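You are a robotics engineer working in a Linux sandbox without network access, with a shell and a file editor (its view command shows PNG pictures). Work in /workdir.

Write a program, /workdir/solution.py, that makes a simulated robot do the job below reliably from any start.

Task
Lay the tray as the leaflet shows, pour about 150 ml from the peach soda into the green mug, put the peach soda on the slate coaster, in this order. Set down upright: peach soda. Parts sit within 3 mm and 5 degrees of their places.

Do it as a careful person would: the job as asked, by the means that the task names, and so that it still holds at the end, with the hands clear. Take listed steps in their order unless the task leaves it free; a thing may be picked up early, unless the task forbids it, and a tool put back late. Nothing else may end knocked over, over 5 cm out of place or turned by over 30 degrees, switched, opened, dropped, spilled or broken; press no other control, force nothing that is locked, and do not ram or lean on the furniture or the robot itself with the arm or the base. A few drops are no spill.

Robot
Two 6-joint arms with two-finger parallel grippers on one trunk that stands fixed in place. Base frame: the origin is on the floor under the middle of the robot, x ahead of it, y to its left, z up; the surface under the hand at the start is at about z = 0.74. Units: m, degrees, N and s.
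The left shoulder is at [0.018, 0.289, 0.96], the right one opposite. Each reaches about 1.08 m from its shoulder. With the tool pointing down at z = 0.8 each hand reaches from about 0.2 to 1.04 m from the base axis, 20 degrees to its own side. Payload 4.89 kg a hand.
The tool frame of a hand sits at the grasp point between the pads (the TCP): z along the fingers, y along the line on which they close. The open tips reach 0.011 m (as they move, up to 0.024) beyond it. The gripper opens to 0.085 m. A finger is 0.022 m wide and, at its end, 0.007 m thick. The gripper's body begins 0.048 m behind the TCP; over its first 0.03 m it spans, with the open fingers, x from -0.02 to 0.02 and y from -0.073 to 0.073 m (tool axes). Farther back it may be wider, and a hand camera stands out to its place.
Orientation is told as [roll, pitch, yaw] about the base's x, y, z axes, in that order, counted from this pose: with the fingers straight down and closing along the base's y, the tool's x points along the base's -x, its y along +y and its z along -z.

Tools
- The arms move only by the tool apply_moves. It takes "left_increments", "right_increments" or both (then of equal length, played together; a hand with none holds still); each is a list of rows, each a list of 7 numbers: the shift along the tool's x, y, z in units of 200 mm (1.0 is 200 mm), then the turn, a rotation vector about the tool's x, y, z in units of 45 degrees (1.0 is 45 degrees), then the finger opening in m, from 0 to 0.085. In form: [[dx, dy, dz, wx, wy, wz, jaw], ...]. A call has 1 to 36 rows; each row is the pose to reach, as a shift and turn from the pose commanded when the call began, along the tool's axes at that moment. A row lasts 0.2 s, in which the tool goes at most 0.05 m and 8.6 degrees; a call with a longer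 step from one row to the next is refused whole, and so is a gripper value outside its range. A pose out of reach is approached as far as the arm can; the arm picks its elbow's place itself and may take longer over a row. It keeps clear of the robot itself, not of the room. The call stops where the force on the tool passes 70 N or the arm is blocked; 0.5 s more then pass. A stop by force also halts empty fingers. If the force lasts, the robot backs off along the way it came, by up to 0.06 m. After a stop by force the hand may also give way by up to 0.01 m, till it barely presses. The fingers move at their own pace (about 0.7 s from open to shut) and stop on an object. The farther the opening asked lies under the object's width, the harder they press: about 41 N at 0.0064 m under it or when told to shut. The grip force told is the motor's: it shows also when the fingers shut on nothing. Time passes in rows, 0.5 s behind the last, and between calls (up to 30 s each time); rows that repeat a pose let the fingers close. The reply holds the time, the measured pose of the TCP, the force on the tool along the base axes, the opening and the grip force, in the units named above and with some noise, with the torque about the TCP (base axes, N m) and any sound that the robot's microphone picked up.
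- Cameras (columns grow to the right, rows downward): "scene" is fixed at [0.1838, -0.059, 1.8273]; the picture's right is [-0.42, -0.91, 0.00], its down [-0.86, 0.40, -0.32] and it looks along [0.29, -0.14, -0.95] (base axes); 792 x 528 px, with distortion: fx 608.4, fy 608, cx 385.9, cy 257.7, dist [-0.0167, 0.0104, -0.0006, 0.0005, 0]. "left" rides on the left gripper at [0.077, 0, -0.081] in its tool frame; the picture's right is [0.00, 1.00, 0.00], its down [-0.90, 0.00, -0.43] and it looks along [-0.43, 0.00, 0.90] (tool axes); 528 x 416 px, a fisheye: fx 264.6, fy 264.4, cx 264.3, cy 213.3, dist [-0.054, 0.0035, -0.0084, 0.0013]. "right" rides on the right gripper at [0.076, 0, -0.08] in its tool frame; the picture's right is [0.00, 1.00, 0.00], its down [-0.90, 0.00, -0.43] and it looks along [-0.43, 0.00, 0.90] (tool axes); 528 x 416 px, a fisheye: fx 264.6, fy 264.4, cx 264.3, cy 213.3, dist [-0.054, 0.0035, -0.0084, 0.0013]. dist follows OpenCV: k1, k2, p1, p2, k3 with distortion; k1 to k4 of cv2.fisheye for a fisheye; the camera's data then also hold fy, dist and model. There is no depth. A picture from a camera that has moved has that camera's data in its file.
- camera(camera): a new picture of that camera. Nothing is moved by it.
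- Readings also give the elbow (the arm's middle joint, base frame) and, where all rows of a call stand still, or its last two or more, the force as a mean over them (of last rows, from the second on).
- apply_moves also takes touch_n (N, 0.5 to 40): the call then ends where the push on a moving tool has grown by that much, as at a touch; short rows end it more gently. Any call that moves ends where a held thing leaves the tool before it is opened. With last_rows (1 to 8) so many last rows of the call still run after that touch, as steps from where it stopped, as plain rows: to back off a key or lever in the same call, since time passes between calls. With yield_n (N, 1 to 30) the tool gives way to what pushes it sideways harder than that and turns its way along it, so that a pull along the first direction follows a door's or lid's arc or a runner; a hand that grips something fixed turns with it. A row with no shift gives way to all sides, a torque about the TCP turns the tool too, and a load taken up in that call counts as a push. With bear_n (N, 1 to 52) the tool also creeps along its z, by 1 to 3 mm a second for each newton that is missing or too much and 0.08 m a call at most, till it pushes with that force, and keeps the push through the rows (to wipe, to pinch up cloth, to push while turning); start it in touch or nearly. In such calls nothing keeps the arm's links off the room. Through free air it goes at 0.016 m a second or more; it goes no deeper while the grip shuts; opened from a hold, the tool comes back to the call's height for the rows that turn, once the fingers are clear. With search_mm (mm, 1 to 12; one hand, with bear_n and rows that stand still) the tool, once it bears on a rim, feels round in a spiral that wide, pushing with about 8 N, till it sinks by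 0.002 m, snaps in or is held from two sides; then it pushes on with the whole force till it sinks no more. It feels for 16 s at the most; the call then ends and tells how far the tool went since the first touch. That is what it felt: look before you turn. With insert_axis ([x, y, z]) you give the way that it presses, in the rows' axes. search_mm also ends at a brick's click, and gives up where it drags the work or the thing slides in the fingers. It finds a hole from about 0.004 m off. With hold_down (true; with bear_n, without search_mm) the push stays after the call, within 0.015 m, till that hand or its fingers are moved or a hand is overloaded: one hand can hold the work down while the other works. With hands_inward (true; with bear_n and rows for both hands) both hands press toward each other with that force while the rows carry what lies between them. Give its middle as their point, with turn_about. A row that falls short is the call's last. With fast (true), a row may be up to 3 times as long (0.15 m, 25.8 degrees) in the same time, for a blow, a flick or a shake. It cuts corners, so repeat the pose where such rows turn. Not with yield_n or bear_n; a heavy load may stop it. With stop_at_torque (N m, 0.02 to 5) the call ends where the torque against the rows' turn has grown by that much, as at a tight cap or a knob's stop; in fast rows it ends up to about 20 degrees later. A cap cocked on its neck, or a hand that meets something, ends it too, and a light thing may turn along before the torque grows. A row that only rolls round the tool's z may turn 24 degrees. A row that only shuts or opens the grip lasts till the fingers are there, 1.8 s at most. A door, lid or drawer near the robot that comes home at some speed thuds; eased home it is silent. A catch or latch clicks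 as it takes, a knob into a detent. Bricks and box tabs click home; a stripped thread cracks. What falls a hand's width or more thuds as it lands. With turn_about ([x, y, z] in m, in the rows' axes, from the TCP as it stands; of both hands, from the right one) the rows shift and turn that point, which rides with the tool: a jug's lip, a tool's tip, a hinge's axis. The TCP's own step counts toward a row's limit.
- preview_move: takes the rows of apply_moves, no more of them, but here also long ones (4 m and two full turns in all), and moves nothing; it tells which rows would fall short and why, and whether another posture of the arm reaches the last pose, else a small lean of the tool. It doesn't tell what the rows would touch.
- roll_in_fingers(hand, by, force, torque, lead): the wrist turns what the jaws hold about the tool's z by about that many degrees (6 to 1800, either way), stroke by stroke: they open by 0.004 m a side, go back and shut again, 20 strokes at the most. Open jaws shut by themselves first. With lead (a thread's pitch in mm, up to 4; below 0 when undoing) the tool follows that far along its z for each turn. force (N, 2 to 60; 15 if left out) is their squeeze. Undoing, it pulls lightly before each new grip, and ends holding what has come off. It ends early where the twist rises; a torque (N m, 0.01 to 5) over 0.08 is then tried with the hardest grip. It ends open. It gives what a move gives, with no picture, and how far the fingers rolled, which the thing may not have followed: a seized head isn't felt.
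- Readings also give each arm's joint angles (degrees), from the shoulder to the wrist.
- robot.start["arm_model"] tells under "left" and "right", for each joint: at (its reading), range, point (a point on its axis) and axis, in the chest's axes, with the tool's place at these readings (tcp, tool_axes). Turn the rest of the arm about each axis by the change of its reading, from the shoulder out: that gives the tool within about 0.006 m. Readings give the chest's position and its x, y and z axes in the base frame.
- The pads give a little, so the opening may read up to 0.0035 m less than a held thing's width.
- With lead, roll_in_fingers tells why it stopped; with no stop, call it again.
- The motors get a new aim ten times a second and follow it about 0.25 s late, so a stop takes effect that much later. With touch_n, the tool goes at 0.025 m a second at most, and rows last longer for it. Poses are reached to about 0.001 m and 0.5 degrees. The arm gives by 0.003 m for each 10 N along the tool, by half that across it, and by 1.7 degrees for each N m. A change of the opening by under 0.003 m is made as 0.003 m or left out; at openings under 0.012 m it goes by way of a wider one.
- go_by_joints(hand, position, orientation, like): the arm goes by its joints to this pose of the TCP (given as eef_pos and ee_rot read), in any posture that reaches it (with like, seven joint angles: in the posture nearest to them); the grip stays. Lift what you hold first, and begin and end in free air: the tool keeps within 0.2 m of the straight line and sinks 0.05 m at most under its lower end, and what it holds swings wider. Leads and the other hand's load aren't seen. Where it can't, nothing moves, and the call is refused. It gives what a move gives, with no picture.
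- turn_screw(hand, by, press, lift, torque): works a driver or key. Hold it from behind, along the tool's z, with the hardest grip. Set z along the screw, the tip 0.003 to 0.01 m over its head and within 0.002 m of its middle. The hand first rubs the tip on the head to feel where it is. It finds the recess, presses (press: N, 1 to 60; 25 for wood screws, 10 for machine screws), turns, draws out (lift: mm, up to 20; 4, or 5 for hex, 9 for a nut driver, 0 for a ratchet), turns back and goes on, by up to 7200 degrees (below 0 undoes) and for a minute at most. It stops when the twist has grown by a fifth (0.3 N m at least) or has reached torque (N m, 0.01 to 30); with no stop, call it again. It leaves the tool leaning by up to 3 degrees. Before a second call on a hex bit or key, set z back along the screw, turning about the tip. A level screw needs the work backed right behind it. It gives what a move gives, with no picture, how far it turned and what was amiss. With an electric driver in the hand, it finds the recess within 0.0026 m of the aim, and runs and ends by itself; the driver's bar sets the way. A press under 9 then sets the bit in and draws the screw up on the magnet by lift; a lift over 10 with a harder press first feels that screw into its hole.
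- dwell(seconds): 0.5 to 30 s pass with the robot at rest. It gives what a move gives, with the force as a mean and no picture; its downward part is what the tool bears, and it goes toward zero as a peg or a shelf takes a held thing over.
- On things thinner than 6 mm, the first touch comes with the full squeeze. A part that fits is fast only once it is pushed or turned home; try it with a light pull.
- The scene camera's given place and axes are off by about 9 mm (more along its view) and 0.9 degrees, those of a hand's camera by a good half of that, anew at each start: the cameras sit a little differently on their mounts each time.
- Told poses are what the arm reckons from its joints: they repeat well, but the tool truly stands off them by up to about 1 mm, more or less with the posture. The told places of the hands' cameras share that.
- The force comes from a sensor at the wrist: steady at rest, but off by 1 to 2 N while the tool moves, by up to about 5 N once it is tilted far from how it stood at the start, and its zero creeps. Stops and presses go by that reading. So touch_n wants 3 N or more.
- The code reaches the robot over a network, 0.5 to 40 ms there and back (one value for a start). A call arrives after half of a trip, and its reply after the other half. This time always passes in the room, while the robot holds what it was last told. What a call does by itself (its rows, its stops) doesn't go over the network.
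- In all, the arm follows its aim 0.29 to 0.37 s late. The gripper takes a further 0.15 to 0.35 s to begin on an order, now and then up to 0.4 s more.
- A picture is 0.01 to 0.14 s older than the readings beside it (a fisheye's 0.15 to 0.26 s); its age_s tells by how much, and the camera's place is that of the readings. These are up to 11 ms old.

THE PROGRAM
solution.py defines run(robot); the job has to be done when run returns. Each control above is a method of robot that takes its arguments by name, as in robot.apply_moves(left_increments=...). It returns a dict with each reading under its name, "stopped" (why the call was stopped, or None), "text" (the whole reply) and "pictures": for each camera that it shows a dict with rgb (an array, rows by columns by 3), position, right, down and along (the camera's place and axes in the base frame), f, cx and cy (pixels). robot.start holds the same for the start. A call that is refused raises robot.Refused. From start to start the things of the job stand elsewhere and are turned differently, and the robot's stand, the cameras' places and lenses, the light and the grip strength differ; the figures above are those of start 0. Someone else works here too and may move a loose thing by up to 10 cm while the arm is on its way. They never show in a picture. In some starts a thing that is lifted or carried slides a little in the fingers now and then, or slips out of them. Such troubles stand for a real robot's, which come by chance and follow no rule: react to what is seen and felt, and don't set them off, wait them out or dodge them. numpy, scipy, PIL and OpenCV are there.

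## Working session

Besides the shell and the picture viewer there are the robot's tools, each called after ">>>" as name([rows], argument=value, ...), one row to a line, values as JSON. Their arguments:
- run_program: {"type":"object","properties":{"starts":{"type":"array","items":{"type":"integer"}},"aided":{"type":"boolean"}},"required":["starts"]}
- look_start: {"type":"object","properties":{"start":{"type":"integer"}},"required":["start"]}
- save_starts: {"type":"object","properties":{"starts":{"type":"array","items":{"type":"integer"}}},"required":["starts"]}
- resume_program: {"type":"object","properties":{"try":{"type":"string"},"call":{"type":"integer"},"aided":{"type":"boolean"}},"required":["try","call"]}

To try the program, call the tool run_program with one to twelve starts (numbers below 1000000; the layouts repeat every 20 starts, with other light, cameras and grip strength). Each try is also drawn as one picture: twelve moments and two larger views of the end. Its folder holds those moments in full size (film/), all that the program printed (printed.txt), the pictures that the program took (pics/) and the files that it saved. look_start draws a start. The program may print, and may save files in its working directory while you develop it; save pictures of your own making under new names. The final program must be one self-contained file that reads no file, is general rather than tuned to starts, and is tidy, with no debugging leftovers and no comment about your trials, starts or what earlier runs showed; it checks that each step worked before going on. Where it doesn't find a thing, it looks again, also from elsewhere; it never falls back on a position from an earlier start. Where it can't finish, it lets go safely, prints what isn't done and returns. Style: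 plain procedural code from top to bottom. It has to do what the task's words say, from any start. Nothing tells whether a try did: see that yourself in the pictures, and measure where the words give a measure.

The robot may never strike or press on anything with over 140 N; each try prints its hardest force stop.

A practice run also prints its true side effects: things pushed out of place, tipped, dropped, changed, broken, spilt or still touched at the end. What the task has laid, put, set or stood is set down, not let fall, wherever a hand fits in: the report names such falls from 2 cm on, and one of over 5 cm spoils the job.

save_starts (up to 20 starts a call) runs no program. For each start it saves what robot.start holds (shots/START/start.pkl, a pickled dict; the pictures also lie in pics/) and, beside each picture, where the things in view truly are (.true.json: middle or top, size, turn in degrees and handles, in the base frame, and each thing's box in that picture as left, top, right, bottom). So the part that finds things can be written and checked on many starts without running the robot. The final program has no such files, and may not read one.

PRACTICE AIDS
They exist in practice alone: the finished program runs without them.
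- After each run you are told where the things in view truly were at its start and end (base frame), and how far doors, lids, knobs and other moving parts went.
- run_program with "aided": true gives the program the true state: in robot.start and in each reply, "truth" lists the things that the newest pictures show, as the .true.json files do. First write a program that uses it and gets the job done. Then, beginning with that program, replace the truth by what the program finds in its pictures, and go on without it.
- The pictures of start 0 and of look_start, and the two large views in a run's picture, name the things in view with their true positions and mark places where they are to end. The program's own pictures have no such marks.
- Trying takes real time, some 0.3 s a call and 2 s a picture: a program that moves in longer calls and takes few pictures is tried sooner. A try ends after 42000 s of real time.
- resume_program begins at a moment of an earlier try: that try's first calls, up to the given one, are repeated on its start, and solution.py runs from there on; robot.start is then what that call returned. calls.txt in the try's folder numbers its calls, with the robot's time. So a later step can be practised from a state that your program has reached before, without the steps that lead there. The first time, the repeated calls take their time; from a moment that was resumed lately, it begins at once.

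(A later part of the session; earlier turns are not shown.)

```bash
cd /workdir; ls; ls dev; cat dev/p1_base.py dev/p2_cam.py
```

```text
dev
pics
runs
shots
solution.py
start0
a.png
b.png
c.png
cal.pkl
cal0.pkl
cal0.py
geo.py
lib.py
m0.png
m1.png
m2.png
m3.png
m4.png
meas0.py
mont.py
o0
o1
p1_base.py
p2_cam.py
p3_edges.py
p4_find.py
pm.py
t_cal.py
t_cal2.py
t_find.py
t_leaf.py
x1.py
x2.py
x3.py
xlib.py
"""Lay the drinks tray, pour 150 ml of peach soda into the mug and put the bottle on the coaster.

The leaflet asks for: a cork saucer in each recess; the mug on the left saucer with its handle to the
left and the olive pot on the right one; the lime slice on the far side of the mug's rim; the lid on
the pot; straw, stirrer and olive pick in the left, middle and right socket.

A pose of a hand is six numbers: x, y, z of the TCP, then yaw (about the vertical), lean (fingertips
swung forward about the closing line) and tip (about the level line along the yaw), in degrees.
"""
import cv2
import numpy as np
from scipy.optimize import least_squares
from scipy.spatial.transform import Rotation

HANDS = ("left", "right")
X, Y, UP = np.eye(3)
FINGERS_DOWN = np.diag([-1.0, 1.0, -1.0])
WIDE = 0.085
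TABLE = 0.74

# Sizes of the things in m. Heights count from a thing's foot; places on the tray are in its own axes.
TRAY_HALF, TRAY_WALL, TRAY_FLOOR = (0.09, 0.16), 0.024, 0.014
RECESSES, RECESS_FLOOR = {"left": (-0.017, 0.072), "right": (-0.017, -0.072)}, 0.010
SOCKETS = {"straw": (0.061, 0.13), "stirrer": (0.061, 0.0), "pick": (0.061, -0.13)}
SOCKET_TOP, SOCKET_RADIUS = 0.041, 0.0077

state = {}


# ---------------------------------------------------------------- geometry

def turn(axis, degrees):
    """Rotation matrix (or matrices) about an axis."""
    return Rotation.from_rotvec(np.multiply.outer(np.radians(degrees), axis)).as_matrix()


def heading(degrees):
    angle = np.radians(degrees)
    return np.stack([np.cos(angle), np.sin(angle), 0 * angle], -1)


def bearing(vector):
    return np.degrees(np.arctan2(vector[..., 1], vector[..., 0]))


def wrap(degrees, period=360.0):
    return (degrees + period / 2) % period - period / 2


def norm(vector):
    return np.linalg.norm(vector, axis=-1)


def unit(vector):
    return vector / (norm(vector)[..., None] + 1e-12)


def pose_at(point, yaw=0.0, lean=0.0, tip=0.0):
    return np.array([*point, yaw, lean, tip], float)


def shifted(pose, shift):
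    return pose + np.r_[shift, 0.0, 0.0, 0.0]


def tool_axes(pose):
    return turn(UP, pose[..., 3]) @ turn(X, pose[..., 5]) @ turn(Y, -pose[..., 4]) @ FINGERS_DOWN


def fingertip(opening):
    """How far the fingertips reach beyond the TCP at an opening."""
    return float(np.interp(opening, [0.0, 0.02, 0.04, 0.06, 0.075, 0.085],
                           [0.024, 0.024, 0.0225, 0.019, 0.0148, 0.011]))


# ---------------------------------------------------------------- moving

def reading(hand, name):
    return np.array(state["reply"][f"{hand}_{name}"], float)


def measured(hand):
    angles = reading(hand, "ee_rot")
    return reading(hand, "eef_pos"), Rotation.from_euler("xyz", angles, degrees=True).as_matrix() @ FINGERS_DOWN


def sample_path(corners, step, swing, eased=False):
    """Poses along straight legs, no farther apart than step (m) and swing (degrees)."""
    poses = []
    for a, b in zip(corners[:-1], corners[1:]):
        rows = max(norm(b[:3] - a[:3]) / step, norm(b[3:] - a[3:]) / swing)
        if rows < 1e-6:
            continue
        count = int(np.ceil(rows * np.pi / 2 + 1 if eased else rows))
        part = np.arange(1, count + 1) / count
        poses.extend(a + np.outer((1 - np.cos(np.pi * part)) / 2 if eased else part, b - a))
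    return np.array(poses or [corners[-1]])


def move(hand, corners, step=0.04, swing=7.5, rest=0, eased=False, **options):
    """Go through the poses in straight legs. Returns why the move was stopped, or None."""
    start = np.r_[reading(hand, "eef_pos"), state["pose"][hand][3:]]
    poses = sample_path([start, *corners], step, swing, eased)
    goals = list(zip(poses, tool_axes(poses))) + [(poses[-1], tool_axes(poses[-1]))] * rest
    while goals:
        point, axes = measured(hand)
        rows, last = [], np.zeros(6)
        while goals and len(rows) < 36:
            pose, goal_axes = goals[0]
            aim = np.r_[axes.T @ (pose[:3] - point), Rotation.from_matrix(axes.T @ goal_axes).as_rotvec(degrees=True)]
            if rows and norm(aim[3:]) > 150:
                break
            excess = max(norm(aim[:3] - last[:3]) / 0.049, norm(aim[3:] - last[3:]) / 8.5, 1.0)
            last = last + (aim - last) / excess
            rows.append([*map(float, last[:3] / 0.2), *map(float, last[3:] / 45), state["jaw"][hand]])
            if excess == 1.0 or len(rows) == 36:
                goals.pop(0)
        state["reply"] = state["robot"].apply_moves(**{f"{hand}_increments": rows}, **options)
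        if state["reply"]["stopped"]:
            point, axes = measured(hand)
            apart = norm(poses[:, :3] - point) + 0.2 * norm((tool_axes(poses) - axes).reshape(-1, 9))
            state["pose"][hand] = np.r_[point, poses[np.argmin(apart), 3:]]
            return state["reply"]["stopped"]
    state["pose"][hand] = poses[-1]
    return None


def set_jaw(hand, opening):
    state["jaw"][hand] = float(np.clip(opening, 0.0, WIDE))
    rows = [[0.0] * 6 + [state["jaw"][hand]]] * 3
    state["reply"] = state["robot"].apply_moves(**{f"{hand}_increments": rows})
    return float(reading(hand, "opening"))


def begin(robot):
    state.clear()
    state.update(robot=robot, reply=robot.start, pose={}, jaw={}, mount={}, things={})
    for hand in HANDS:
        point, axes = measured(hand)
        yaw, tip, pitch = Rotation.from_matrix(axes @ FINGERS_DOWN).as_euler("ZXY", degrees=True)
        state["pose"][hand] = pose_at(point, yaw, -pitch, tip)
        state["jaw"][hand] = WIDE
        state["mount"][hand] = np.zeros(6)


# ---------------------------------------------------------------- cameras

def make_view(hand, picture):
    """A hand camera's picture, white-balanced on the table, with the data to map it into the room."""
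    u, _, vt = np.linalg.svd(np.array([picture["right"], picture["down"], picture["along"]], float).T)
    image = cv2.GaussianBlur(np.asarray(picture["rgb"], np.float32), (0, 0), 0.7)
    pixels = image[20:300:2, 60:-60:2].reshape(-1, 3)
    light = pixels.mean(1)
    plain = (light > 0.6 * np.percentile(light, 90)) & (np.ptp(pixels, axis=1) < 0.4 * light)
    white = np.median(pixels[plain], 0) if plain.sum() > 300 else np.full(3, np.percentile(light, 90), np.float32)
    return {"hand": hand, "image": image / white, "told": (np.array(picture["position"], float), u @ vt),
            "focal": np.array([picture["f"], picture["fy"]]), "centre": np.array([picture["cx"], picture["cy"]]),
            "dist": np.array(picture["dist"], float), "tool": measured(hand),
            "opening": float(reading(hand, "opening")), "masks": {}}


def take_view(hand):
    reply = state["robot"].camera(camera=hand)
    return make_view(hand, reply["pictures"][hand])


def camera_pose(view, mount=None):
    """Place and axes of the camera, corrected by how it sits on its mount."""
    mount = state["mount"][view["hand"]] if mount is None else mount
    place, axes = view["told"]
    return place + axes @ mount[:3], axes @ Rotation.from_rotvec(mount[3:]).as_matrix()


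def lens(view, angle):
    k, square = view["dist"], angle * angle
    return 1 + square * (k[0] + square * (k[1] + square * (k[2] + square * k[3])))


def project(view, points, mount=None):
    eye, axes = camera_pose(view, mount)
    local = (points - eye) @ axes
    angle = np.minimum(np.arctan2(norm(local[..., :2]), local[..., 2]), 1.5)
    return view["centre"] + view["focal"] * unit(local[..., :2]) * (angle * lens(view, angle))[..., None]


def sample(image, pixels, how=cv2.INTER_LINEAR):
    """Values of an image at a two-dimensional array of pixel places."""
    return cv2.remap(image, pixels.astype(np.float32), None, how)


def open_mask(view):
    """1 where the picture shows the room, 0 on the gripper and outside the lens's circle."""
    if "open" not in view["masks"]:
        mask = np.zeros(view["image"].shape[:2], np.uint8)
        cv2.circle(mask, tuple(int(v) for v in view["centre"]), int(view["focal"][0]), 1, -1)
        half, (point, axes) = view["opening"] / 2, view["tool"]
        tip = fingertip(view["opening"])
        finger = [(0.011, half, tip), (0.011, half + 0.008, tip), (0.011, half, tip - 0.04),
                  (0.011, half + 0.02, tip - 0.04)]
        linkage = [(0.02, half + 0.002, tip - 0.037), (0.015, half + 0.032, tip - 0.045),
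                   (0.02, 0.0, -0.085), (0.02, 0.07, -0.085)]
        palm = [(0.02, 0.0, -0.05), (0.02, 0.03, -0.05), (0.038, 0.0, -0.075), (0.038, 0.04, -0.075)]
        for part in (finger, linkage, palm):
            for side in (-1, 1):
                corners = np.array([(sign * x, side * y, z) for x, y, z in part for sign in (-1, 1)])
                hull = cv2.convexHull(project(view, point + corners @ axes.T).astype(np.int32))
                cv2.fillConvexPoly(mask, hull, 0)
        mask[[0, -1]] = 0
        view["masks"]["open"] = cv2.erode(mask, np.ones((9, 9), np.uint8)).astype(np.float32)
    return view["masks"]["open"]
```

```bash
cd /workdir; cat dev/p3_edges.py dev/p4_find.py
```

```text
# ---------------------------------------------------------------- fitting outlines to edges
# An outline is an array of edge points in a thing's own axes. Each point holds its place, its tangent,
# its outward direction and a mix of red, green and blue that is higher inside the edge than outside.

WARM, LIGHT = np.array([1.0, 0.0, -1.0]), np.full(3, 1 / 3)
RED, GREEN, PEEL = np.array([1.0, -1.2, 0.0]), np.array([-0.8, 1.3, -0.5]), np.array([-0.7, 1.0, -0.5])


def edge_points(place, tangent, outward, mix):
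    return np.stack(np.broadcast_arrays(place, tangent, outward, mix), 1)


def circle_edge(centre, radius, mix, count=48):
    outward = heading(np.arange(count) * 360 / count)
    return edge_points(centre + radius * outward, np.cross(UP, outward), outward, mix)


def rim_edge(eye, radius, height, mix, count=48):
    """The top edge of a flat cylinder, where it stands out against what lies below."""
    edge = circle_edge(height * UP, radius, mix, count)
    return edge[edge[:, 2] @ eye < radius]


def box_edge(eye, half, height, mix):
    """The top edges of a flat box, where they stand out against what lies below."""
    sides = []
    for outward, away, length in ((X, *half), (-X, *half), (Y, *half[::-1]), (-Y, *half[::-1])):
        if eye @ outward < away:
            tangent = np.cross(UP, outward)
            along = np.outer(np.linspace(0.005 - length, length - 0.005, int(length * 200)), tangent)
            sides.append(edge_points(outward * away + along + height * UP, tangent, outward, mix))
    return np.concatenate(sides)


def shaft_edge(eye, radius, low, high, mix, count=12):
    """The two flanks of an upright cylinder."""
    spread = np.degrees(np.arccos(min(radius / norm(eye[:2]), 1.0)))
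    levels = np.outer(np.linspace(low, high, count), UP)
    return np.concatenate([edge_points(levels + radius * outward, UP, outward, mix)
                           for outward in heading(bearing(eye) + np.array([-spread, spread]))])


def tray_outline(eye):
    rings = [circle_edge(np.r_[spot, SOCKET_TOP], SOCKET_RADIUS, -WARM, 16) for spot in SOCKETS.values()]
    return np.concatenate([box_edge(eye, np.subtract(TRAY_HALF, 0.0002), TRAY_WALL, WARM), *rings])


def match_edges(view, outline, place, reach, mount=None):
    """Search across an outline for the picture's edges, up to reach pixels away.

    Returns the outline's points that met an edge, those edges' pixels and normals, and how many
    points were in view.
    """
    point, axes = place
    edge = outline((camera_pose(view, mount)[0] - point) @ axes)
    spots, tangents, outwards = point + edge[:, 0] @ axes.T, edge[:, 1] @ axes.T, edge[:, 2] @ axes.T
    pixels = project(view, spots, mount)
    normals = unit(project(view, spots + 1e-4 * tangents, mount) - pixels)[:, ::-1] * [1, -1]
    normals *= np.sign(((project(view, spots + 1e-4 * outwards, mount) - pixels) * normals).sum(1))[:, None]
    steps = np.arange(-reach - 1.5, reach + 1.6, 0.5)
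    colours = sample(view["image"], pixels[:, None] + steps[:, None] * normals[:, None], cv2.INTER_CUBIC)
    profile = (colours * edge[:, None, 3]).sum(2)
    drop = profile[:, :-4] - profile[:, 4:]
    before, here, after, steps = drop[:, :-2], drop[:, 1:-1], drop[:, 2:], steps[3:-3]
    peaks = np.where((here >= before) & (here > after), here, 0.0)
    best = np.arange(len(edge)), np.argmax(peaks * (1 - 0.5 * (steps / reach) ** 2), 1)
    curve = np.minimum(before[best] - 2 * here[best] + after[best], -1e-6)
    offsets = steps[best[1]] + 0.25 * (before[best] - after[best]) / curve
    in_view = (sample(open_mask(view), pixels[None])[0] > 0.9) & (norm(edge[:, 3]) > 0)
    met = in_view & (peaks[best] > 0.045)
    return edge[met, 0], (pixels + offsets[:, None] * normals)[met], normals[met], int(in_view.sum())


def edge_errors(view, match, place, mount=None):
    points, pixels, normals, _ = match
    return ((project(view, place[0] + points @ place[1].T, mount) - pixels) * normals).sum(1)


def nudged(place, change, pivot=None):
    """A place (point, axes) after a shift and a small turn about pivot."""
    pivot = place[0] if pivot is None else pivot
    spin = Rotation.from_rotvec(change[3:]).as_matrix()
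    return pivot + spin @ (place[0] - pivot) + change[:3], spin @ place[1]


ON_TABLE = np.diag([0.02, 0.02, 0.0, 0.0, 0.0, 0.3])


def fit_outline(outline, place, views, freedom=ON_TABLE, reaches=(8, 4, 2.5), pivot=None):
    """Move a thing's place till its outline lies on the edges in the views.

    The columns of freedom are the likely changes of place (shift, turn). Returns the place and the
    share of the outline in view that lies on an edge.
    """
    freedom = freedom[:, norm(freedom.T) > 0]
    amounts = np.zeros(freedom.shape[1])

    def errors(trial):
        there = nudged(place, freedom @ trial, pivot)
        return np.concatenate([edge_errors(view, match, there) for view, match in zip(views, matches)])

    def misfit(trial):
        gaps = errors(trial)
        return np.r_[gaps / (1 + (4 * gaps / reach) ** 2) ** 0.35, trial]

    for reach in reaches:
        matches = [match_edges(view, outline, nudged(place, freedom @ amounts, pivot), reach) for view in views]
        amounts = least_squares(misfit, amounts, max_nfev=25).x
    in_view = sum(match[3] for match in matches)
    return nudged(place, freedom @ amounts, pivot), np.sum(np.abs(errors(amounts)) < 0.9) / max(in_view, 12)


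def calibrate(hand, views, tray):
    """Find how a hand's camera sits on its mount from views of the tray. Returns the tray and the fit."""
    values = np.r_[state["mount"][hand], 0.0, 0.0, 0.0]
    likely = np.array([0.01, 0.01, 0.02, 0.015, 0.015, 0.015, 0.03, 0.03, 0.1])

    def tray_at(trial):
        return nudged(tray, np.r_[trial[6:8], 0.0, 0.0, 0.0, trial[8]])

    def errors(trial):
        return np.concatenate([edge_errors(view, match, tray_at(trial), trial[:6])
                               for view, match in zip(views, matches)])

    for reach in (20, 10, 4, 2.5):
        matches = [match_edges(view, tray_outline, tray_at(values), reach, values[:6]) for view in views]
        values = least_squares(lambda trial: np.r_[errors(trial), 0.3 * trial / likely], values,
                               loss="cauchy", f_scale=reach / 6, x_scale=likely, max_nfev=30).x
    state["mount"][hand] = values[:6]
    for view in views:
        view["masks"].pop("open")
    return tray_at(values), np.sum(np.abs(errors(values)) < 0.9) / max(sum(match[3] for match in matches), 1)


# ---------------------------------------------------------------- what the things look like

# Hue (degrees), saturation and brightness (the table's is 1), each from and to.
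COLOURS = {"wood": (29.5, 42, 0.36, 0.72, 0.3, 1.5), "cork": (14, 29.5, 0.38, 0.72, 0.2, 1.2),
           "orange": (16, 34, 0.72, 1, 0.6, 3), "red": (-15, 13, 0.45, 1, 0.3, 3),
           "blue": (205, 240, 0.25, 1, 0.08, 1.2), "green": (112, 150, 0.2, 1, 0.2, 1.3),
           "lime": (65, 110, 0.28, 1, 0.45, 1.6), "teal": (148, 200, 0.08, 0.45, 0.4, 1.4),
           "dark": (-60, 300, 0, 0.3, 0.12, 0.5), "white": (-60, 300, 0, 0.1, 1.15, 3)}

CORK = np.array([1.8, -3.0, 1.2])
STICK_LENGTH, STICK_RADIUS = {"straw": 0.160, "stirrer": 0.141, "pick": 0.093}, 0.004
STICK_HEADS = {"stirrer": ((0.009, 0.129), (0.009, 0.136), (0.005, 0.141)),
               "pick": ((0.0075, 0.077), (0.0075, 0.090), (0.004, 0.093))}
BLOCK_HALF, BLOCK_HEIGHT, BLOCK_HOLES, BLOCK_FLOOR = (0.025, 0.07), 0.036, (-0.05, 0.0, 0.05), 0.006
MUG_HEIGHT, MUG_RIM, POT_HEIGHT, SAUCER_FLOOR, LID_PLUG = 0.088, 0.0355, 0.05, 0.004, 0.006
LIME_RADIUS, DISH_HEIGHT, COASTER_HEIGHT = 0.024, 0.04, 0.008
BOTTLE_RADIUS, BOTTLE_HEIGHT, BOTTLE_MOUTH = 0.032, 0.214, 0.012


def ring(radius, height, count=12):
    return radius * heading(np.arange(count) * 360 / count) + height * UP


def patch(xs, ys, height):
    return np.array([(x, y, height) for x in xs for y in ys], float)


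def frame(half_x, half_y, height):
    across = (-0.8, -0.4, 0.0, 0.4, 0.8)
    return np.r_[patch((-half_x, half_x), half_y * np.array(across), height),
                 patch(half_x * np.array(across), (-half_y, half_y), height)]


def on_leaflet(spots):
    """Points on the leaning leaflet from (to the left, up the sheet), counted from under its plan view."""
    return np.array([((up - 0.065) / 2, left, 0.004 + 0.866 * up) for left, up in spots])


def lime_arc(side, angles):
    angles = np.radians(angles)
    return np.stack([LIME_RADIUS * np.sin(angles), side + 0 * angles, LIME_RADIUS * np.cos(angles)], -1)


# For each kind of thing: the turns to try, then probes as (colour, weight, points in its own axes).
# A thing's origin is the middle of its foot; the lime's is its centre.
LOOKS = {
    "tray": (range(-45, 46, 15),
             ("wood", 1, patch((0, -0.08, -0.04, 0.04, 0.08), (0, -0.15, -0.1, -0.05, 0.05, 0.1, 0.15), 0.02)),
             ("wood", -1, frame(0.105, 0.175, 0.015))),
    "leaflet": (range(-36, 37, 4),
                ("wood", 0.5, on_leaflet([(a, b) for a in (0, -0.04, 0.04) for b in (0.065, 0.044, 0.084)])),
                ("wood", 0.5, on_leaflet([(0.105, 0.055), (0.07, 0.05), (0.28, 0.18), (0.3, 0.19), (0.33, 0.195),
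                                          (0.295, 0.064), (0.315, 0.064)])),
                ("wood", -1, on_leaflet([(a, b) for a in (-0.03, 0, 0.03, 0.08, 0.11) for b in (0.025, 0.1)]))),
    "saucer": ((0,), ("cork", 1, np.r_[ring(0, 0.01, 1), ring(0.018, 0.012, 6), ring(0.034, 0.016)]),
               ("cork", -1, ring(0.048, 0.012))),
    "pot": ((0,), ("blue", 1, ring(0.028, POT_HEIGHT, 16)), ("blue", -1, ring(0.04, POT_HEIGHT))),
    "lid": ((0,), ("wood", 1, np.r_[ring(0, 0.03, 1), ring(0.015, 0.013, 6), ring(0.026, 0.013)]),
            ("wood", -2, ring(0.04, 0.011))),
    "mug": ((0,), ("green", 0.7, np.r_[ring(0, MUG_HEIGHT, 1), ring(0.015, MUG_HEIGHT, 6), ring(0.029, MUG_HEIGHT)]),
            ("green", 0.3, ring(0.012, 0.045, 6)), ("green", -0.7, ring(0.046, MUG_HEIGHT)),
            ("green", -1.5, ring(0.09, 0.05))),
    "lime": (range(-90, 90, 15), ("lime", 1, lime_arc(0.0, [0, -15, 15, -30, 30, -45, 45, -60, 60]) * 0.93),
             ("lime", -0.5, np.r_[lime_arc(-0.008, [-40, 0, 40]), lime_arc(0.008, [-40, 0, 40])]),
             ("lime", -0.5, ring(0.033, 0.0))),
    "block": (range(-90, 90, 12), ("wood", 1, patch((0, -0.019, 0.019), (0, -0.064, -0.03, 0.03, 0.064), BLOCK_HEIGHT)),
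              ("wood", -1, frame(0.036, 0.081, 0.03)), ("wood", -1, frame(0.06, 0.1, 0.02))),
    "coaster": (range(-45, 45, 15), ("dark", 1, np.r_[ring(0, 0.008, 1), frame(0.048, 0.048, COASTER_HEIGHT)]),
                ("dark", -2, frame(0.066, 0.066, 0.005))),
    "bottle": ((0,), ("teal", 0.8, np.r_[ring(0, 0.165, 1), ring(0.018, 0.162, 8), ring(0.007, 0.182, 4)]),
               ("teal", 0.3, ring(0.015, 0.03, 6)), ("teal", -1, ring(0.048, 0.165)), ("green", -1, ring(0.0, 0.1, 1))),
    "cap": ((0,), ("white", 1, np.r_[ring(0, 0.016, 1), ring(0.009, 0.016, 6)]), ("white", -2, ring(0.025, 0.01))),
}


def saucer_outline(eye):
    inner = circle_edge(0.016 * UP, 0.035, -LIGHT)
    return np.r_[rim_edge(eye, 0.039, 0.016, CORK), inner[inner[:, 2] @ eye > 0.02]]


def pot_outline(eye):
    inner = circle_edge(POT_HEIGHT * UP, 0.0273, -LIGHT)
    return np.r_[rim_edge(eye, 0.0309, POT_HEIGHT, -WARM - LIGHT), inner[inner[:, 2] @ eye > 0.02]]


def lid_outline(eye):
    return rim_edge(eye, 0.031, 0.012, WARM)


def mug_outline(eye):
    across = unit(np.cross(X, eye - [0.05, 0.0, 0.066]))
    bar = patch(np.linspace(0.042, 0.058, 8), (0,), 0.066)
    handle = [edge_points(bar + side * 0.0045 * across, X, side * across, GREEN) for side in (-1, 1)]
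    return np.concatenate([circle_edge(MUG_HEIGHT * UP, 0.037, -LIGHT, 40),
                           circle_edge(MUG_HEIGHT * UP, 0.0338, LIGHT, 40), *handle])


def lime_outline(eye):
    facing = np.degrees(np.arctan2(eye[0], eye[2]))
    spread = np.degrees(np.arccos(LIME_RADIUS / max(np.hypot(eye[0], eye[2]), LIME_RADIUS)))
    parts = []
    for side in (-1, 1):
        arc = lime_arc(side * 0.0035, facing + spread * np.linspace(-0.75, 0.75, 16))
        end = lime_arc(np.linspace(-0.002, 0.002, 4), np.full(4, facing + side * spread))
        parts += [edge_points(arc, np.cross(Y, unit(arc)), side * Y, PEEL),
                  edge_points(end, Y, unit(end * [1, 0, 1]), PEEL)]
    return np.concatenate(parts)


def head_edge(eye, profile, mix):
    """Silhouette of a stick's head, given as rings of (radius, height), without the side of its shaft."""
    points = np.concatenate([ring(radius, height, 32) for radius, height in profile])
    sight = unit(points.mean(0) - eye)
    across = unit(np.cross(sight, UP))
    angles = np.radians(np.linspace(-100, 100, 16))[:, None]
    outward = np.sin(angles) * across + np.cos(angles) * np.cross(across, sight)
    return edge_points(points[np.argmax(outward @ unit(points - eye).T, 1)], np.cross(sight, outward), outward, mix)


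def straw_outline(eye):
    return circle_edge(STICK_LENGTH["straw"] * UP, 0.0035, -LIGHT, 16)


def stirrer_outline(eye):
    return np.r_[head_edge(eye, STICK_HEADS["stirrer"], RED), shaft_edge(eye, STICK_RADIUS, 0.035, 0.1, RED)]


def pick_outline(eye):
    return np.r_[head_edge(eye, STICK_HEADS["pick"], RED), shaft_edge(eye, 0.0075, 0.079, 0.088, RED, 3)]


def bottle_outline(eye):
    parts = [shaft_edge(eye, BOTTLE_RADIUS, 0.081, 0.091, RED, 4), shaft_edge(eye, BOTTLE_RADIUS, 0.097, 0.132, WARM, 6)]
    for height, mix in ((0.079, -RED), (0.094, RED), (0.136, -RED), (0.142, RED)):
        outward = heading(bearing(eye) + np.linspace(-65, 65, 14))
        parts.append(edge_points(BOTTLE_RADIUS * outward + height * UP, np.cross(UP, outward), UP, mix))
    return np.concatenate(parts)


def block_outline(eye):
    return box_edge(eye, BLOCK_HALF, BLOCK_HEIGHT, WARM)


def coaster_outline(eye):
    return box_edge(eye, (0.055, 0.055), COASTER_HEIGHT, -LIGHT)


OUTLINES = {"tray": tray_outline, "saucer": saucer_outline, "pot": pot_outline, "lid": lid_outline,
            "mug": mug_outline, "lime": lime_outline, "block": block_outline, "coaster": coaster_outline,
            "straw": straw_outline, "stirrer": stirrer_outline, "pick": pick_outline, "bottle": bottle_outline}


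# ---------------------------------------------------------------- finding things

def colour_mask(view, colour):
    if colour not in view["masks"]:
        hsv = cv2.cvtColor(view["image"], cv2.COLOR_RGB2HSV)
        hsv[..., 0] = wrap(hsv[..., 0] - 120) + 120
        low, high = np.reshape(COLOURS[colour], (3, 2)).T
        inside = ((hsv >= low) & (hsv <= high)).all(2)
        view["masks"][colour] = cv2.GaussianBlur(inside.astype(np.float32), (0, 0), 1.0)
    return view["masks"][colour]


def colour_share(views, colour, points):
    """For each row of points: how many of those in view have the colour. Steep, near views count most."""
    hits, seen, most = 0.0, 0.0, 1e-9
    for view in views:
        pixels = project(view, points)
        sight = camera_pose(view)[0] - points[:, 0]
        weight = np.abs(sight[:, 2]) / norm(sight) ** 4
        visible = sample(open_mask(view), pixels)
        hits = hits + weight * (visible * sample(colour_mask(view, colour), pixels)).mean(1)
        seen = seen + weight * visible.mean(1)
        most = np.maximum(most, weight)
    return hits / np.maximum(seen, most * 0.4 / len(views))


def likeness(kind, views, guesses, level):
    """How well the views show a thing at each guess of (x, y, turn)."""
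    origins = np.c_[guesses[:, :2], np.full(len(guesses), level)]
    axes = turn(UP, guesses[:, 2]).transpose(0, 2, 1)
    return sum(weight * colour_share(views, colour, origins[:, None] + points @ axes)
               for colour, weight, points in LOOKS[kind][1:])


def grid(*values):
    return np.stack(np.meshgrid(*values, indexing="ij"), -1).reshape(-1, len(values)).astype(float)


def likely_places(kind, views, level, middle, span, count=4):
    """The places within span of middle whose colours best suit a thing, as (likeness, place), best first."""
    turns, (colour, _, points) = LOOKS[kind][:2]
    step = {"tray": 0.016, "lime": 0.005}.get(kind, 0.008)
    spots = grid(*(np.arange(m - s, m + s + 1e-6, step) for m, s in zip(middle, np.broadcast_to(span, 2))), [level])
    cue = points if len(turns) == 1 else points[:1]
    share = np.concatenate([colour_share(views, colour, part[:, None] + cue[::4])
                            for part in np.array_split(spots, len(spots) // 20000 + 1)])
    spots = spots[np.argsort(-share)[:min(np.sum(share > 0.25), 1500)]]
    guesses = np.array([(x, y, angle) for x, y, _ in spots for angle in turns])
    scores = likeness(kind, views, guesses, level) if len(guesses) else np.zeros(0)
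    found = []
    while len(found) < count and np.any(scores > 0.15):
        guess = guesses[np.argmax(scores)]
        scores[norm(guesses[:, :2] - guess[:2]) < 0.05] = 0.0
        for size in (1.0, 0.35):
            shifts = size * step * np.linspace(-1, 1, 5)
            near = guess + grid(shifts, shifts, size * turns.step * np.linspace(-0.6, 0.6, 5) if len(turns) > 1 else [0])
            fine = likeness(kind, views, near, level)
            guess = near[fine > fine.max() - 0.01].mean(0)
        found.append((float(fine.max()), (np.r_[guess[:2], level], turn(UP, guess[2]))))
    return sorted(found, key=lambda entry: -entry[0])


def with_handle(place, views):
    """The mug's place, turned so that its x points along the handle."""
    angles = np.arange(0, 360, 2.0)
    axes = turn(UP, angles).transpose(0, 2, 1)
    bar = np.array([(0.044, 0, 0.066), (0.05, 0, 0.066), (0.056, 0, 0.065), (0.062, 0, 0.061), (0.066, 0, 0.053)])
    beside = np.r_[bar + 0.011 * Y, bar - 0.011 * Y]
    score = colour_share(views, "green", place[0] + bar @ axes) - 0.7 * colour_share(views, "green", place[0] + beside @ axes)
    score = sum(np.roll(score, shift) for shift in range(-2, 3)) / 5
    return (place[0], turn(UP, angles[np.argmax(score)])), score.max()


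def clearest(views, point, count):
    """The views that show a point from closest by."""
    def distance(view):
        shown = sample(open_mask(view), project(view, point + ring(0.03, 0.03))[None]).mean()
        return norm(camera_pose(view)[0] - point) + (1 - shown)
    return sorted(views, key=distance)[:count]


def find(kind, views, level, middle, span):
    """All places near middle where the views show a thing of this kind, the surest first."""
    found = []
    for score, place in likely_places(kind, views, level, middle, span):
        share = 1.0
        if kind in OUTLINES and kind != "bottle":
            near = clearest(views, place[0], 2)
            place, share = fit_outline(OUTLINES[kind], place, near)
            if kind == "mug":
                place, handle = with_handle(place, views)
                place, share = fit_outline(mug_outline, place, near, reaches=(4, 2.5))
                share *= handle > 0.2
        if score > 0.35 and share > 0.45:
            found.append((score + share, place))
    return [place for _, place in sorted(found, key=lambda entry: -entry[0])]
```

```bash
cd /workdir; cat dev/lib.py dev/x3.py dev/t_find.py dev/t_cal.py; cat dev/mont.py; ls runs; ls runs/004_start0 | head -80
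```

```text
import glob,pickle,sys,types,os
import numpy as np, cv2
np.set_printoptions(suppress=True,precision=2,linewidth=220)
s=types.ModuleType('s')
exec(compile(''.join(open(f).read() for f in sorted(glob.glob('/workdir/dev/p[0-9]_*.py'))),'sol','exec'),s.__dict__)
s.state.update(mount={h:np.zeros(6) for h in s.HANDS},things={},pose={},jaw={})
def load(f):
    d=pickle.load(open(f,'rb'))
    if 'picture' not in d:
        r=d['reading']; h='left' if np.linalg.norm(d['position']-r['left_eef_pos'])<0.13 else 'right'; d={'hand':h,'picture':d,'reply':r,'truth':r.get('truth')}
    s.state['reply']=d['reply']; v=s.make_view(d['hand'],d['picture']); v['truth']=d['truth']; v['d']=d; return v
def truths(views):
    T={}
    for v in views:
        for t in v['truth'] or []:
            if 'centre' in t: T[(t['name'],round(t['centre'][1],1) if 'saucer' in t['name'] else 0)]=t
    return list(T.values())
def bgr(v,k=150): return np.clip(v['image'][...,::-1]*k,0,255).astype(np.uint8).copy()
import pickle
def find_tray_rough(views):
    xs,ys=np.arange(0.2,1.15,0.004),np.arange(-0.7,0.8,0.004)
    G=np.stack([*np.meshgrid(xs,ys,indexing='ij'),np.full((len(xs),len(ys)),0.76)],-1)
    num=0;den=1e-3
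    for v in views:
        h=cv2.cvtColor(v['image'],cv2.COLOR_RGB2HSV); m=((h[...,0]>26)&(h[...,0]<48)&(h[...,1]>0.33)).astype(np.float32)
        uv=project(v,G); w=sample(open_mask(v),uv); num=num+w*sample(m,uv); den=den+w
    M=(num/den).astype(np.float32); s=cv2.blur(M,(80,45)); i,j=np.unravel_index(s.argmax(),s.shape)
    return xs[i],ys[j],s.max()
def snap(hand,name):
    r=state['robot'].camera(camera=hand)
    pickle.dump({'hand':hand,'picture':dict(r['pictures'][hand]),'reply':{k:v for k,v in state['reply'].items() if k!='pictures'},'truth':r.get('truth'),'keys':list(r.keys())},open(name+'.pkl','wb'))
def run(robot):
    begin(robot)
    x,y,s=find_tray_rough([make_view(h,robot.start['pictures'][h]) for h in HANDS])
    for h,sg in(('left',1),('right',-1)):
        move(h,[pose_at([x-0.08,y+sg*0.36,1.08])],rest=3); snap(h,h+'0')
    for h,sg in(('left',1),('right',-1)):
        move(h,[pose_at([x-0.04,y+sg*0.08,1.02],-sg*100)],rest=3); snap(h,h+'1')
        move(h,[pose_at([x-0.04,y+sg*0.03,1.0],0)],rest=3); snap(h,h+'2')
        move(h,[pose_at([x-0.04,y+sg*0.08,1.02],sg*80)],rest=3); snap(h,h+'3')
        if h=='left': move(h,[pose_at([x-0.08,y+sg*0.40,1.08])])
from lib import *
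import time
cal=pickle.load(open('cal.pkl','rb'))
NM={'leaflet':'leaflet','saucer':'cork saucer','pot':'olive pot','lid':'olive pot lid','mug':'green mug','lime':'lime slice','block':'straw block','coaster':'slate coaster','bottle':'peach soda','cap':'bottle cap'}
for d in sorted(cal)[int(sys.argv[1])::2]:
    s.state['mount']=cal[d]
    V=[load(f'{d}/{h}{k}.pkl') for k in range(4) for h in s.HANDS]; T=truths(V)
    T+=[dict(t,centre=t['top']) for v in V[:1] for t in v['truth'] if 'top' in t]
    tray=np.array([t for t in T if t['name']=='drinks tray'][0]['centre']); line=d[-2:]; t0=time.time()
    for k,n in NM.items():
        lev=0.78 if k=='lime' else 0.74; out=[]
        for sc,p in s.likely_places(k,V,lev,tray[:2]+[0.05,0],(0.4,0.7)):
            q=1
            if k in s.OUTLINES and k!='bottle':
                near=s.clearest(V,p[0],2); p,q=s.fit_outline(s.OUTLINES[k],p,near)
                if k=='mug': p,hd=s.with_handle(p,V); p,q=s.fit_outline(s.OUTLINES[k],p,near,reaches=(4,2.5))
            e=999;dy=0
            for t in T:
                if t['name']!=n: continue
                c=np.array(t['centre']); y=t['yaw']
                if k=='mug': c=c-0.0175*s.heading(y)
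                if k in('leaflet','block'): y+=90
                if k=='leaflet': c=c+s.turn(s.UP,y)@[-0.064,-0.151,0]
                if s.norm((c-p[0])[:2])*1000<e: e=s.norm((c-p[0])[:2])*1000; dy=s.wrap(s.bearing(p[1][:,0])-y,{'mug':360,'coaster':90}.get(k,180))
            if sc>0.3 or e<20: out.append(f"{sc:.1f}/{q:.1f}:{e:.0f}".replace('0.','.')+(f"<{dy:.0f}" if k in('mug','lime','leaflet') and e<30 else ''))
        line+=f" {k[:3]} "+','.join(out)
    print(line,f'{time.time()-t0:.0f}s')
from lib import *
import time
exec(open('x3.py').read(),s.__dict__)
cal={}; stats={}
for d in sorted(glob.glob('../runs/00[56]_*')):
    s.state['mount']={h:np.zeros(6) for h in s.HANDS}
    V={h:[load(f'{d}/{h}{k}.pkl') for k in range(4)] for h in s.HANDS}
    T=truths(V['left']+V['right']); tt=[t for t in T if t['name']=='drinks tray'][0]['centre']
    line=d[-2:]
    for h in s.HANDS:
        x,y,_=s.find_tray_rough(V[h][1:]); t0=time.time()
        tray,q=s.calibrate(h,V[h],(np.array([x,y,0.74]),np.eye(3)))
        line+=f" | {s.state['mount'][h]*1000} {(tray[0]-tt)[:2]*1000} {s.bearing(tray[1][:,0]):.2f} q{q:.2f}"
    print(line); cal[d]=dict(s.state['mount'])
    for v in V['left']+V['right']:
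        hsv=cv2.cvtColor(v['image'],cv2.COLOR_RGB2HSV); eye=s.camera_pose(v)[0]
        for t in T:
            c=np.array([*t['centre'][:2],0.74]); e=s.unit((eye-c)*[1,1,0]); n=t['name']
            if s.norm((eye-c)[:2])>0.35: continue
            if n=='green mug': c-=0.0175*s.heading(t['yaw'])
            for nm,p in {'cork saucer':[('cork',[0,0,.01])],'olive pot lid':[('lid',e*0.02+[0,0,.014])],'drinks tray':[('tray',[0,0,.014]),('tray',[.03,0,.014])],'olive pot':[('pot',-e*0.029+[0,0,.05])],
                 'green mug':[('mug',[0,0,.088]),('mug',[0,0,0.05]),('handle',s.heading(t['yaw'])*0.055+[0,0,.068])],'lime slice':[('peel',[0,0,.064])],'stirrer':[('orange',[0,0,.139])],'olive pick':[('red',[0,0,.09])],'slate coaster':[('slate',[0,0,.008])],
                 'peach soda':[('teal',[0,0,.17]),('teallow',e*0.032+[0,0,.035]),('band',e*0.032+[0,0,.078]),('label',e*0.032+[0,0,.12])],'bottle cap':[('cap',[0,0,.016])],'straw block':[('block',e*0.015+s.heading(t['yaw'])*0.025+[0,0,.036])]}.get(n,[]):
                u=s.project(v,c+p).round().astype(int)
                if 0<=u[0]<528 and 0<=u[1]<416 and s.open_mask(v)[u[1],u[0]]: stats.setdefault(nm,[]).append(hsv[u[1],u[0]])
pickle.dump(cal,open('cal.pkl','wb'))
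for k,a in stats.items():
    a=np.array(a); a[a[:,0]>300,0]-=360; print(k,len(a),*np.percentile(a,[3,20,50,80,97],axis=0).T)
import cv2, numpy as np, sys
def mont(files, out, cols=2, scale=1.0):
    ims=[cv2.imread(f) if isinstance(f,str) else f for f in files]
    ims=[cv2.resize(i,None,fx=scale,fy=scale,interpolation=cv2.INTER_CUBIC if scale>1 else cv2.INTER_AREA) for i in ims]
    h=max(i.shape[0] for i in ims); w=max(i.shape[1] for i in ims)
    rows=(len(ims)+cols-1)//cols
    M=np.zeros((rows*h,cols*w,3),np.uint8)
    for k,i in enumerate(ims):
        M[(k//cols)*h:(k//cols)*h+i.shape[0],(k%cols)*w:(k%cols)*w+i.shape[1]]=i
    cv2.imwrite(out,M)
if __name__=='__main__':
    mont(sys.argv[4:],sys.argv[1],int(sys.argv[2]),float(sys.argv[3]))
002_start0
003_start0
004_start0
005_start21
005_start22
005_start23
005_start24
005_start25
005_start26
005_start27
005_start28
005_start29
005_start30
005_start31
005_start32
006_start33
006_start34
006_start35
006_start36
006_start37
006_start38
006_start39
006_start40
blk0.pkl
blk1.pkl
blk2.pkl
bot0.pkl
bot1.pkl
calls.txt
film
film.png
lid0.pkl
lid1.pkl
lid2.pkl
lid3.pkl
lime0.pkl
lime1.pkl
lime2.pkl
lime3.pkl
lime4.pkl
mug0.pkl
mug1.pkl
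mug2.pkl
mug3.pkl
mug4.pkl
pics
pot0.pkl
pot1.pkl
pot2.pkl
pot3.pkl
printed.txt
sau0.pkl
sau1.pkl
sau2.pkl
sau3.pkl
sock0a.pkl
sock0b.pkl
sock1a.pkl
sock1b.pkl
sock2a.pkl
sock2b.pkl
solution.py
trayL0.pkl
trayL1.pkl
trayL2.pkl
trayL3.pkl
trayL4.pkl
trayL5.pkl
trayL6.pkl
trayL7.pkl
trayL8.pkl
trayL9.pkl
trayR0.pkl
trayR1.pkl
trayR2.pkl
trayR3.pkl
trayR4.pkl
trayR5.pkl
trayR6.pkl
```

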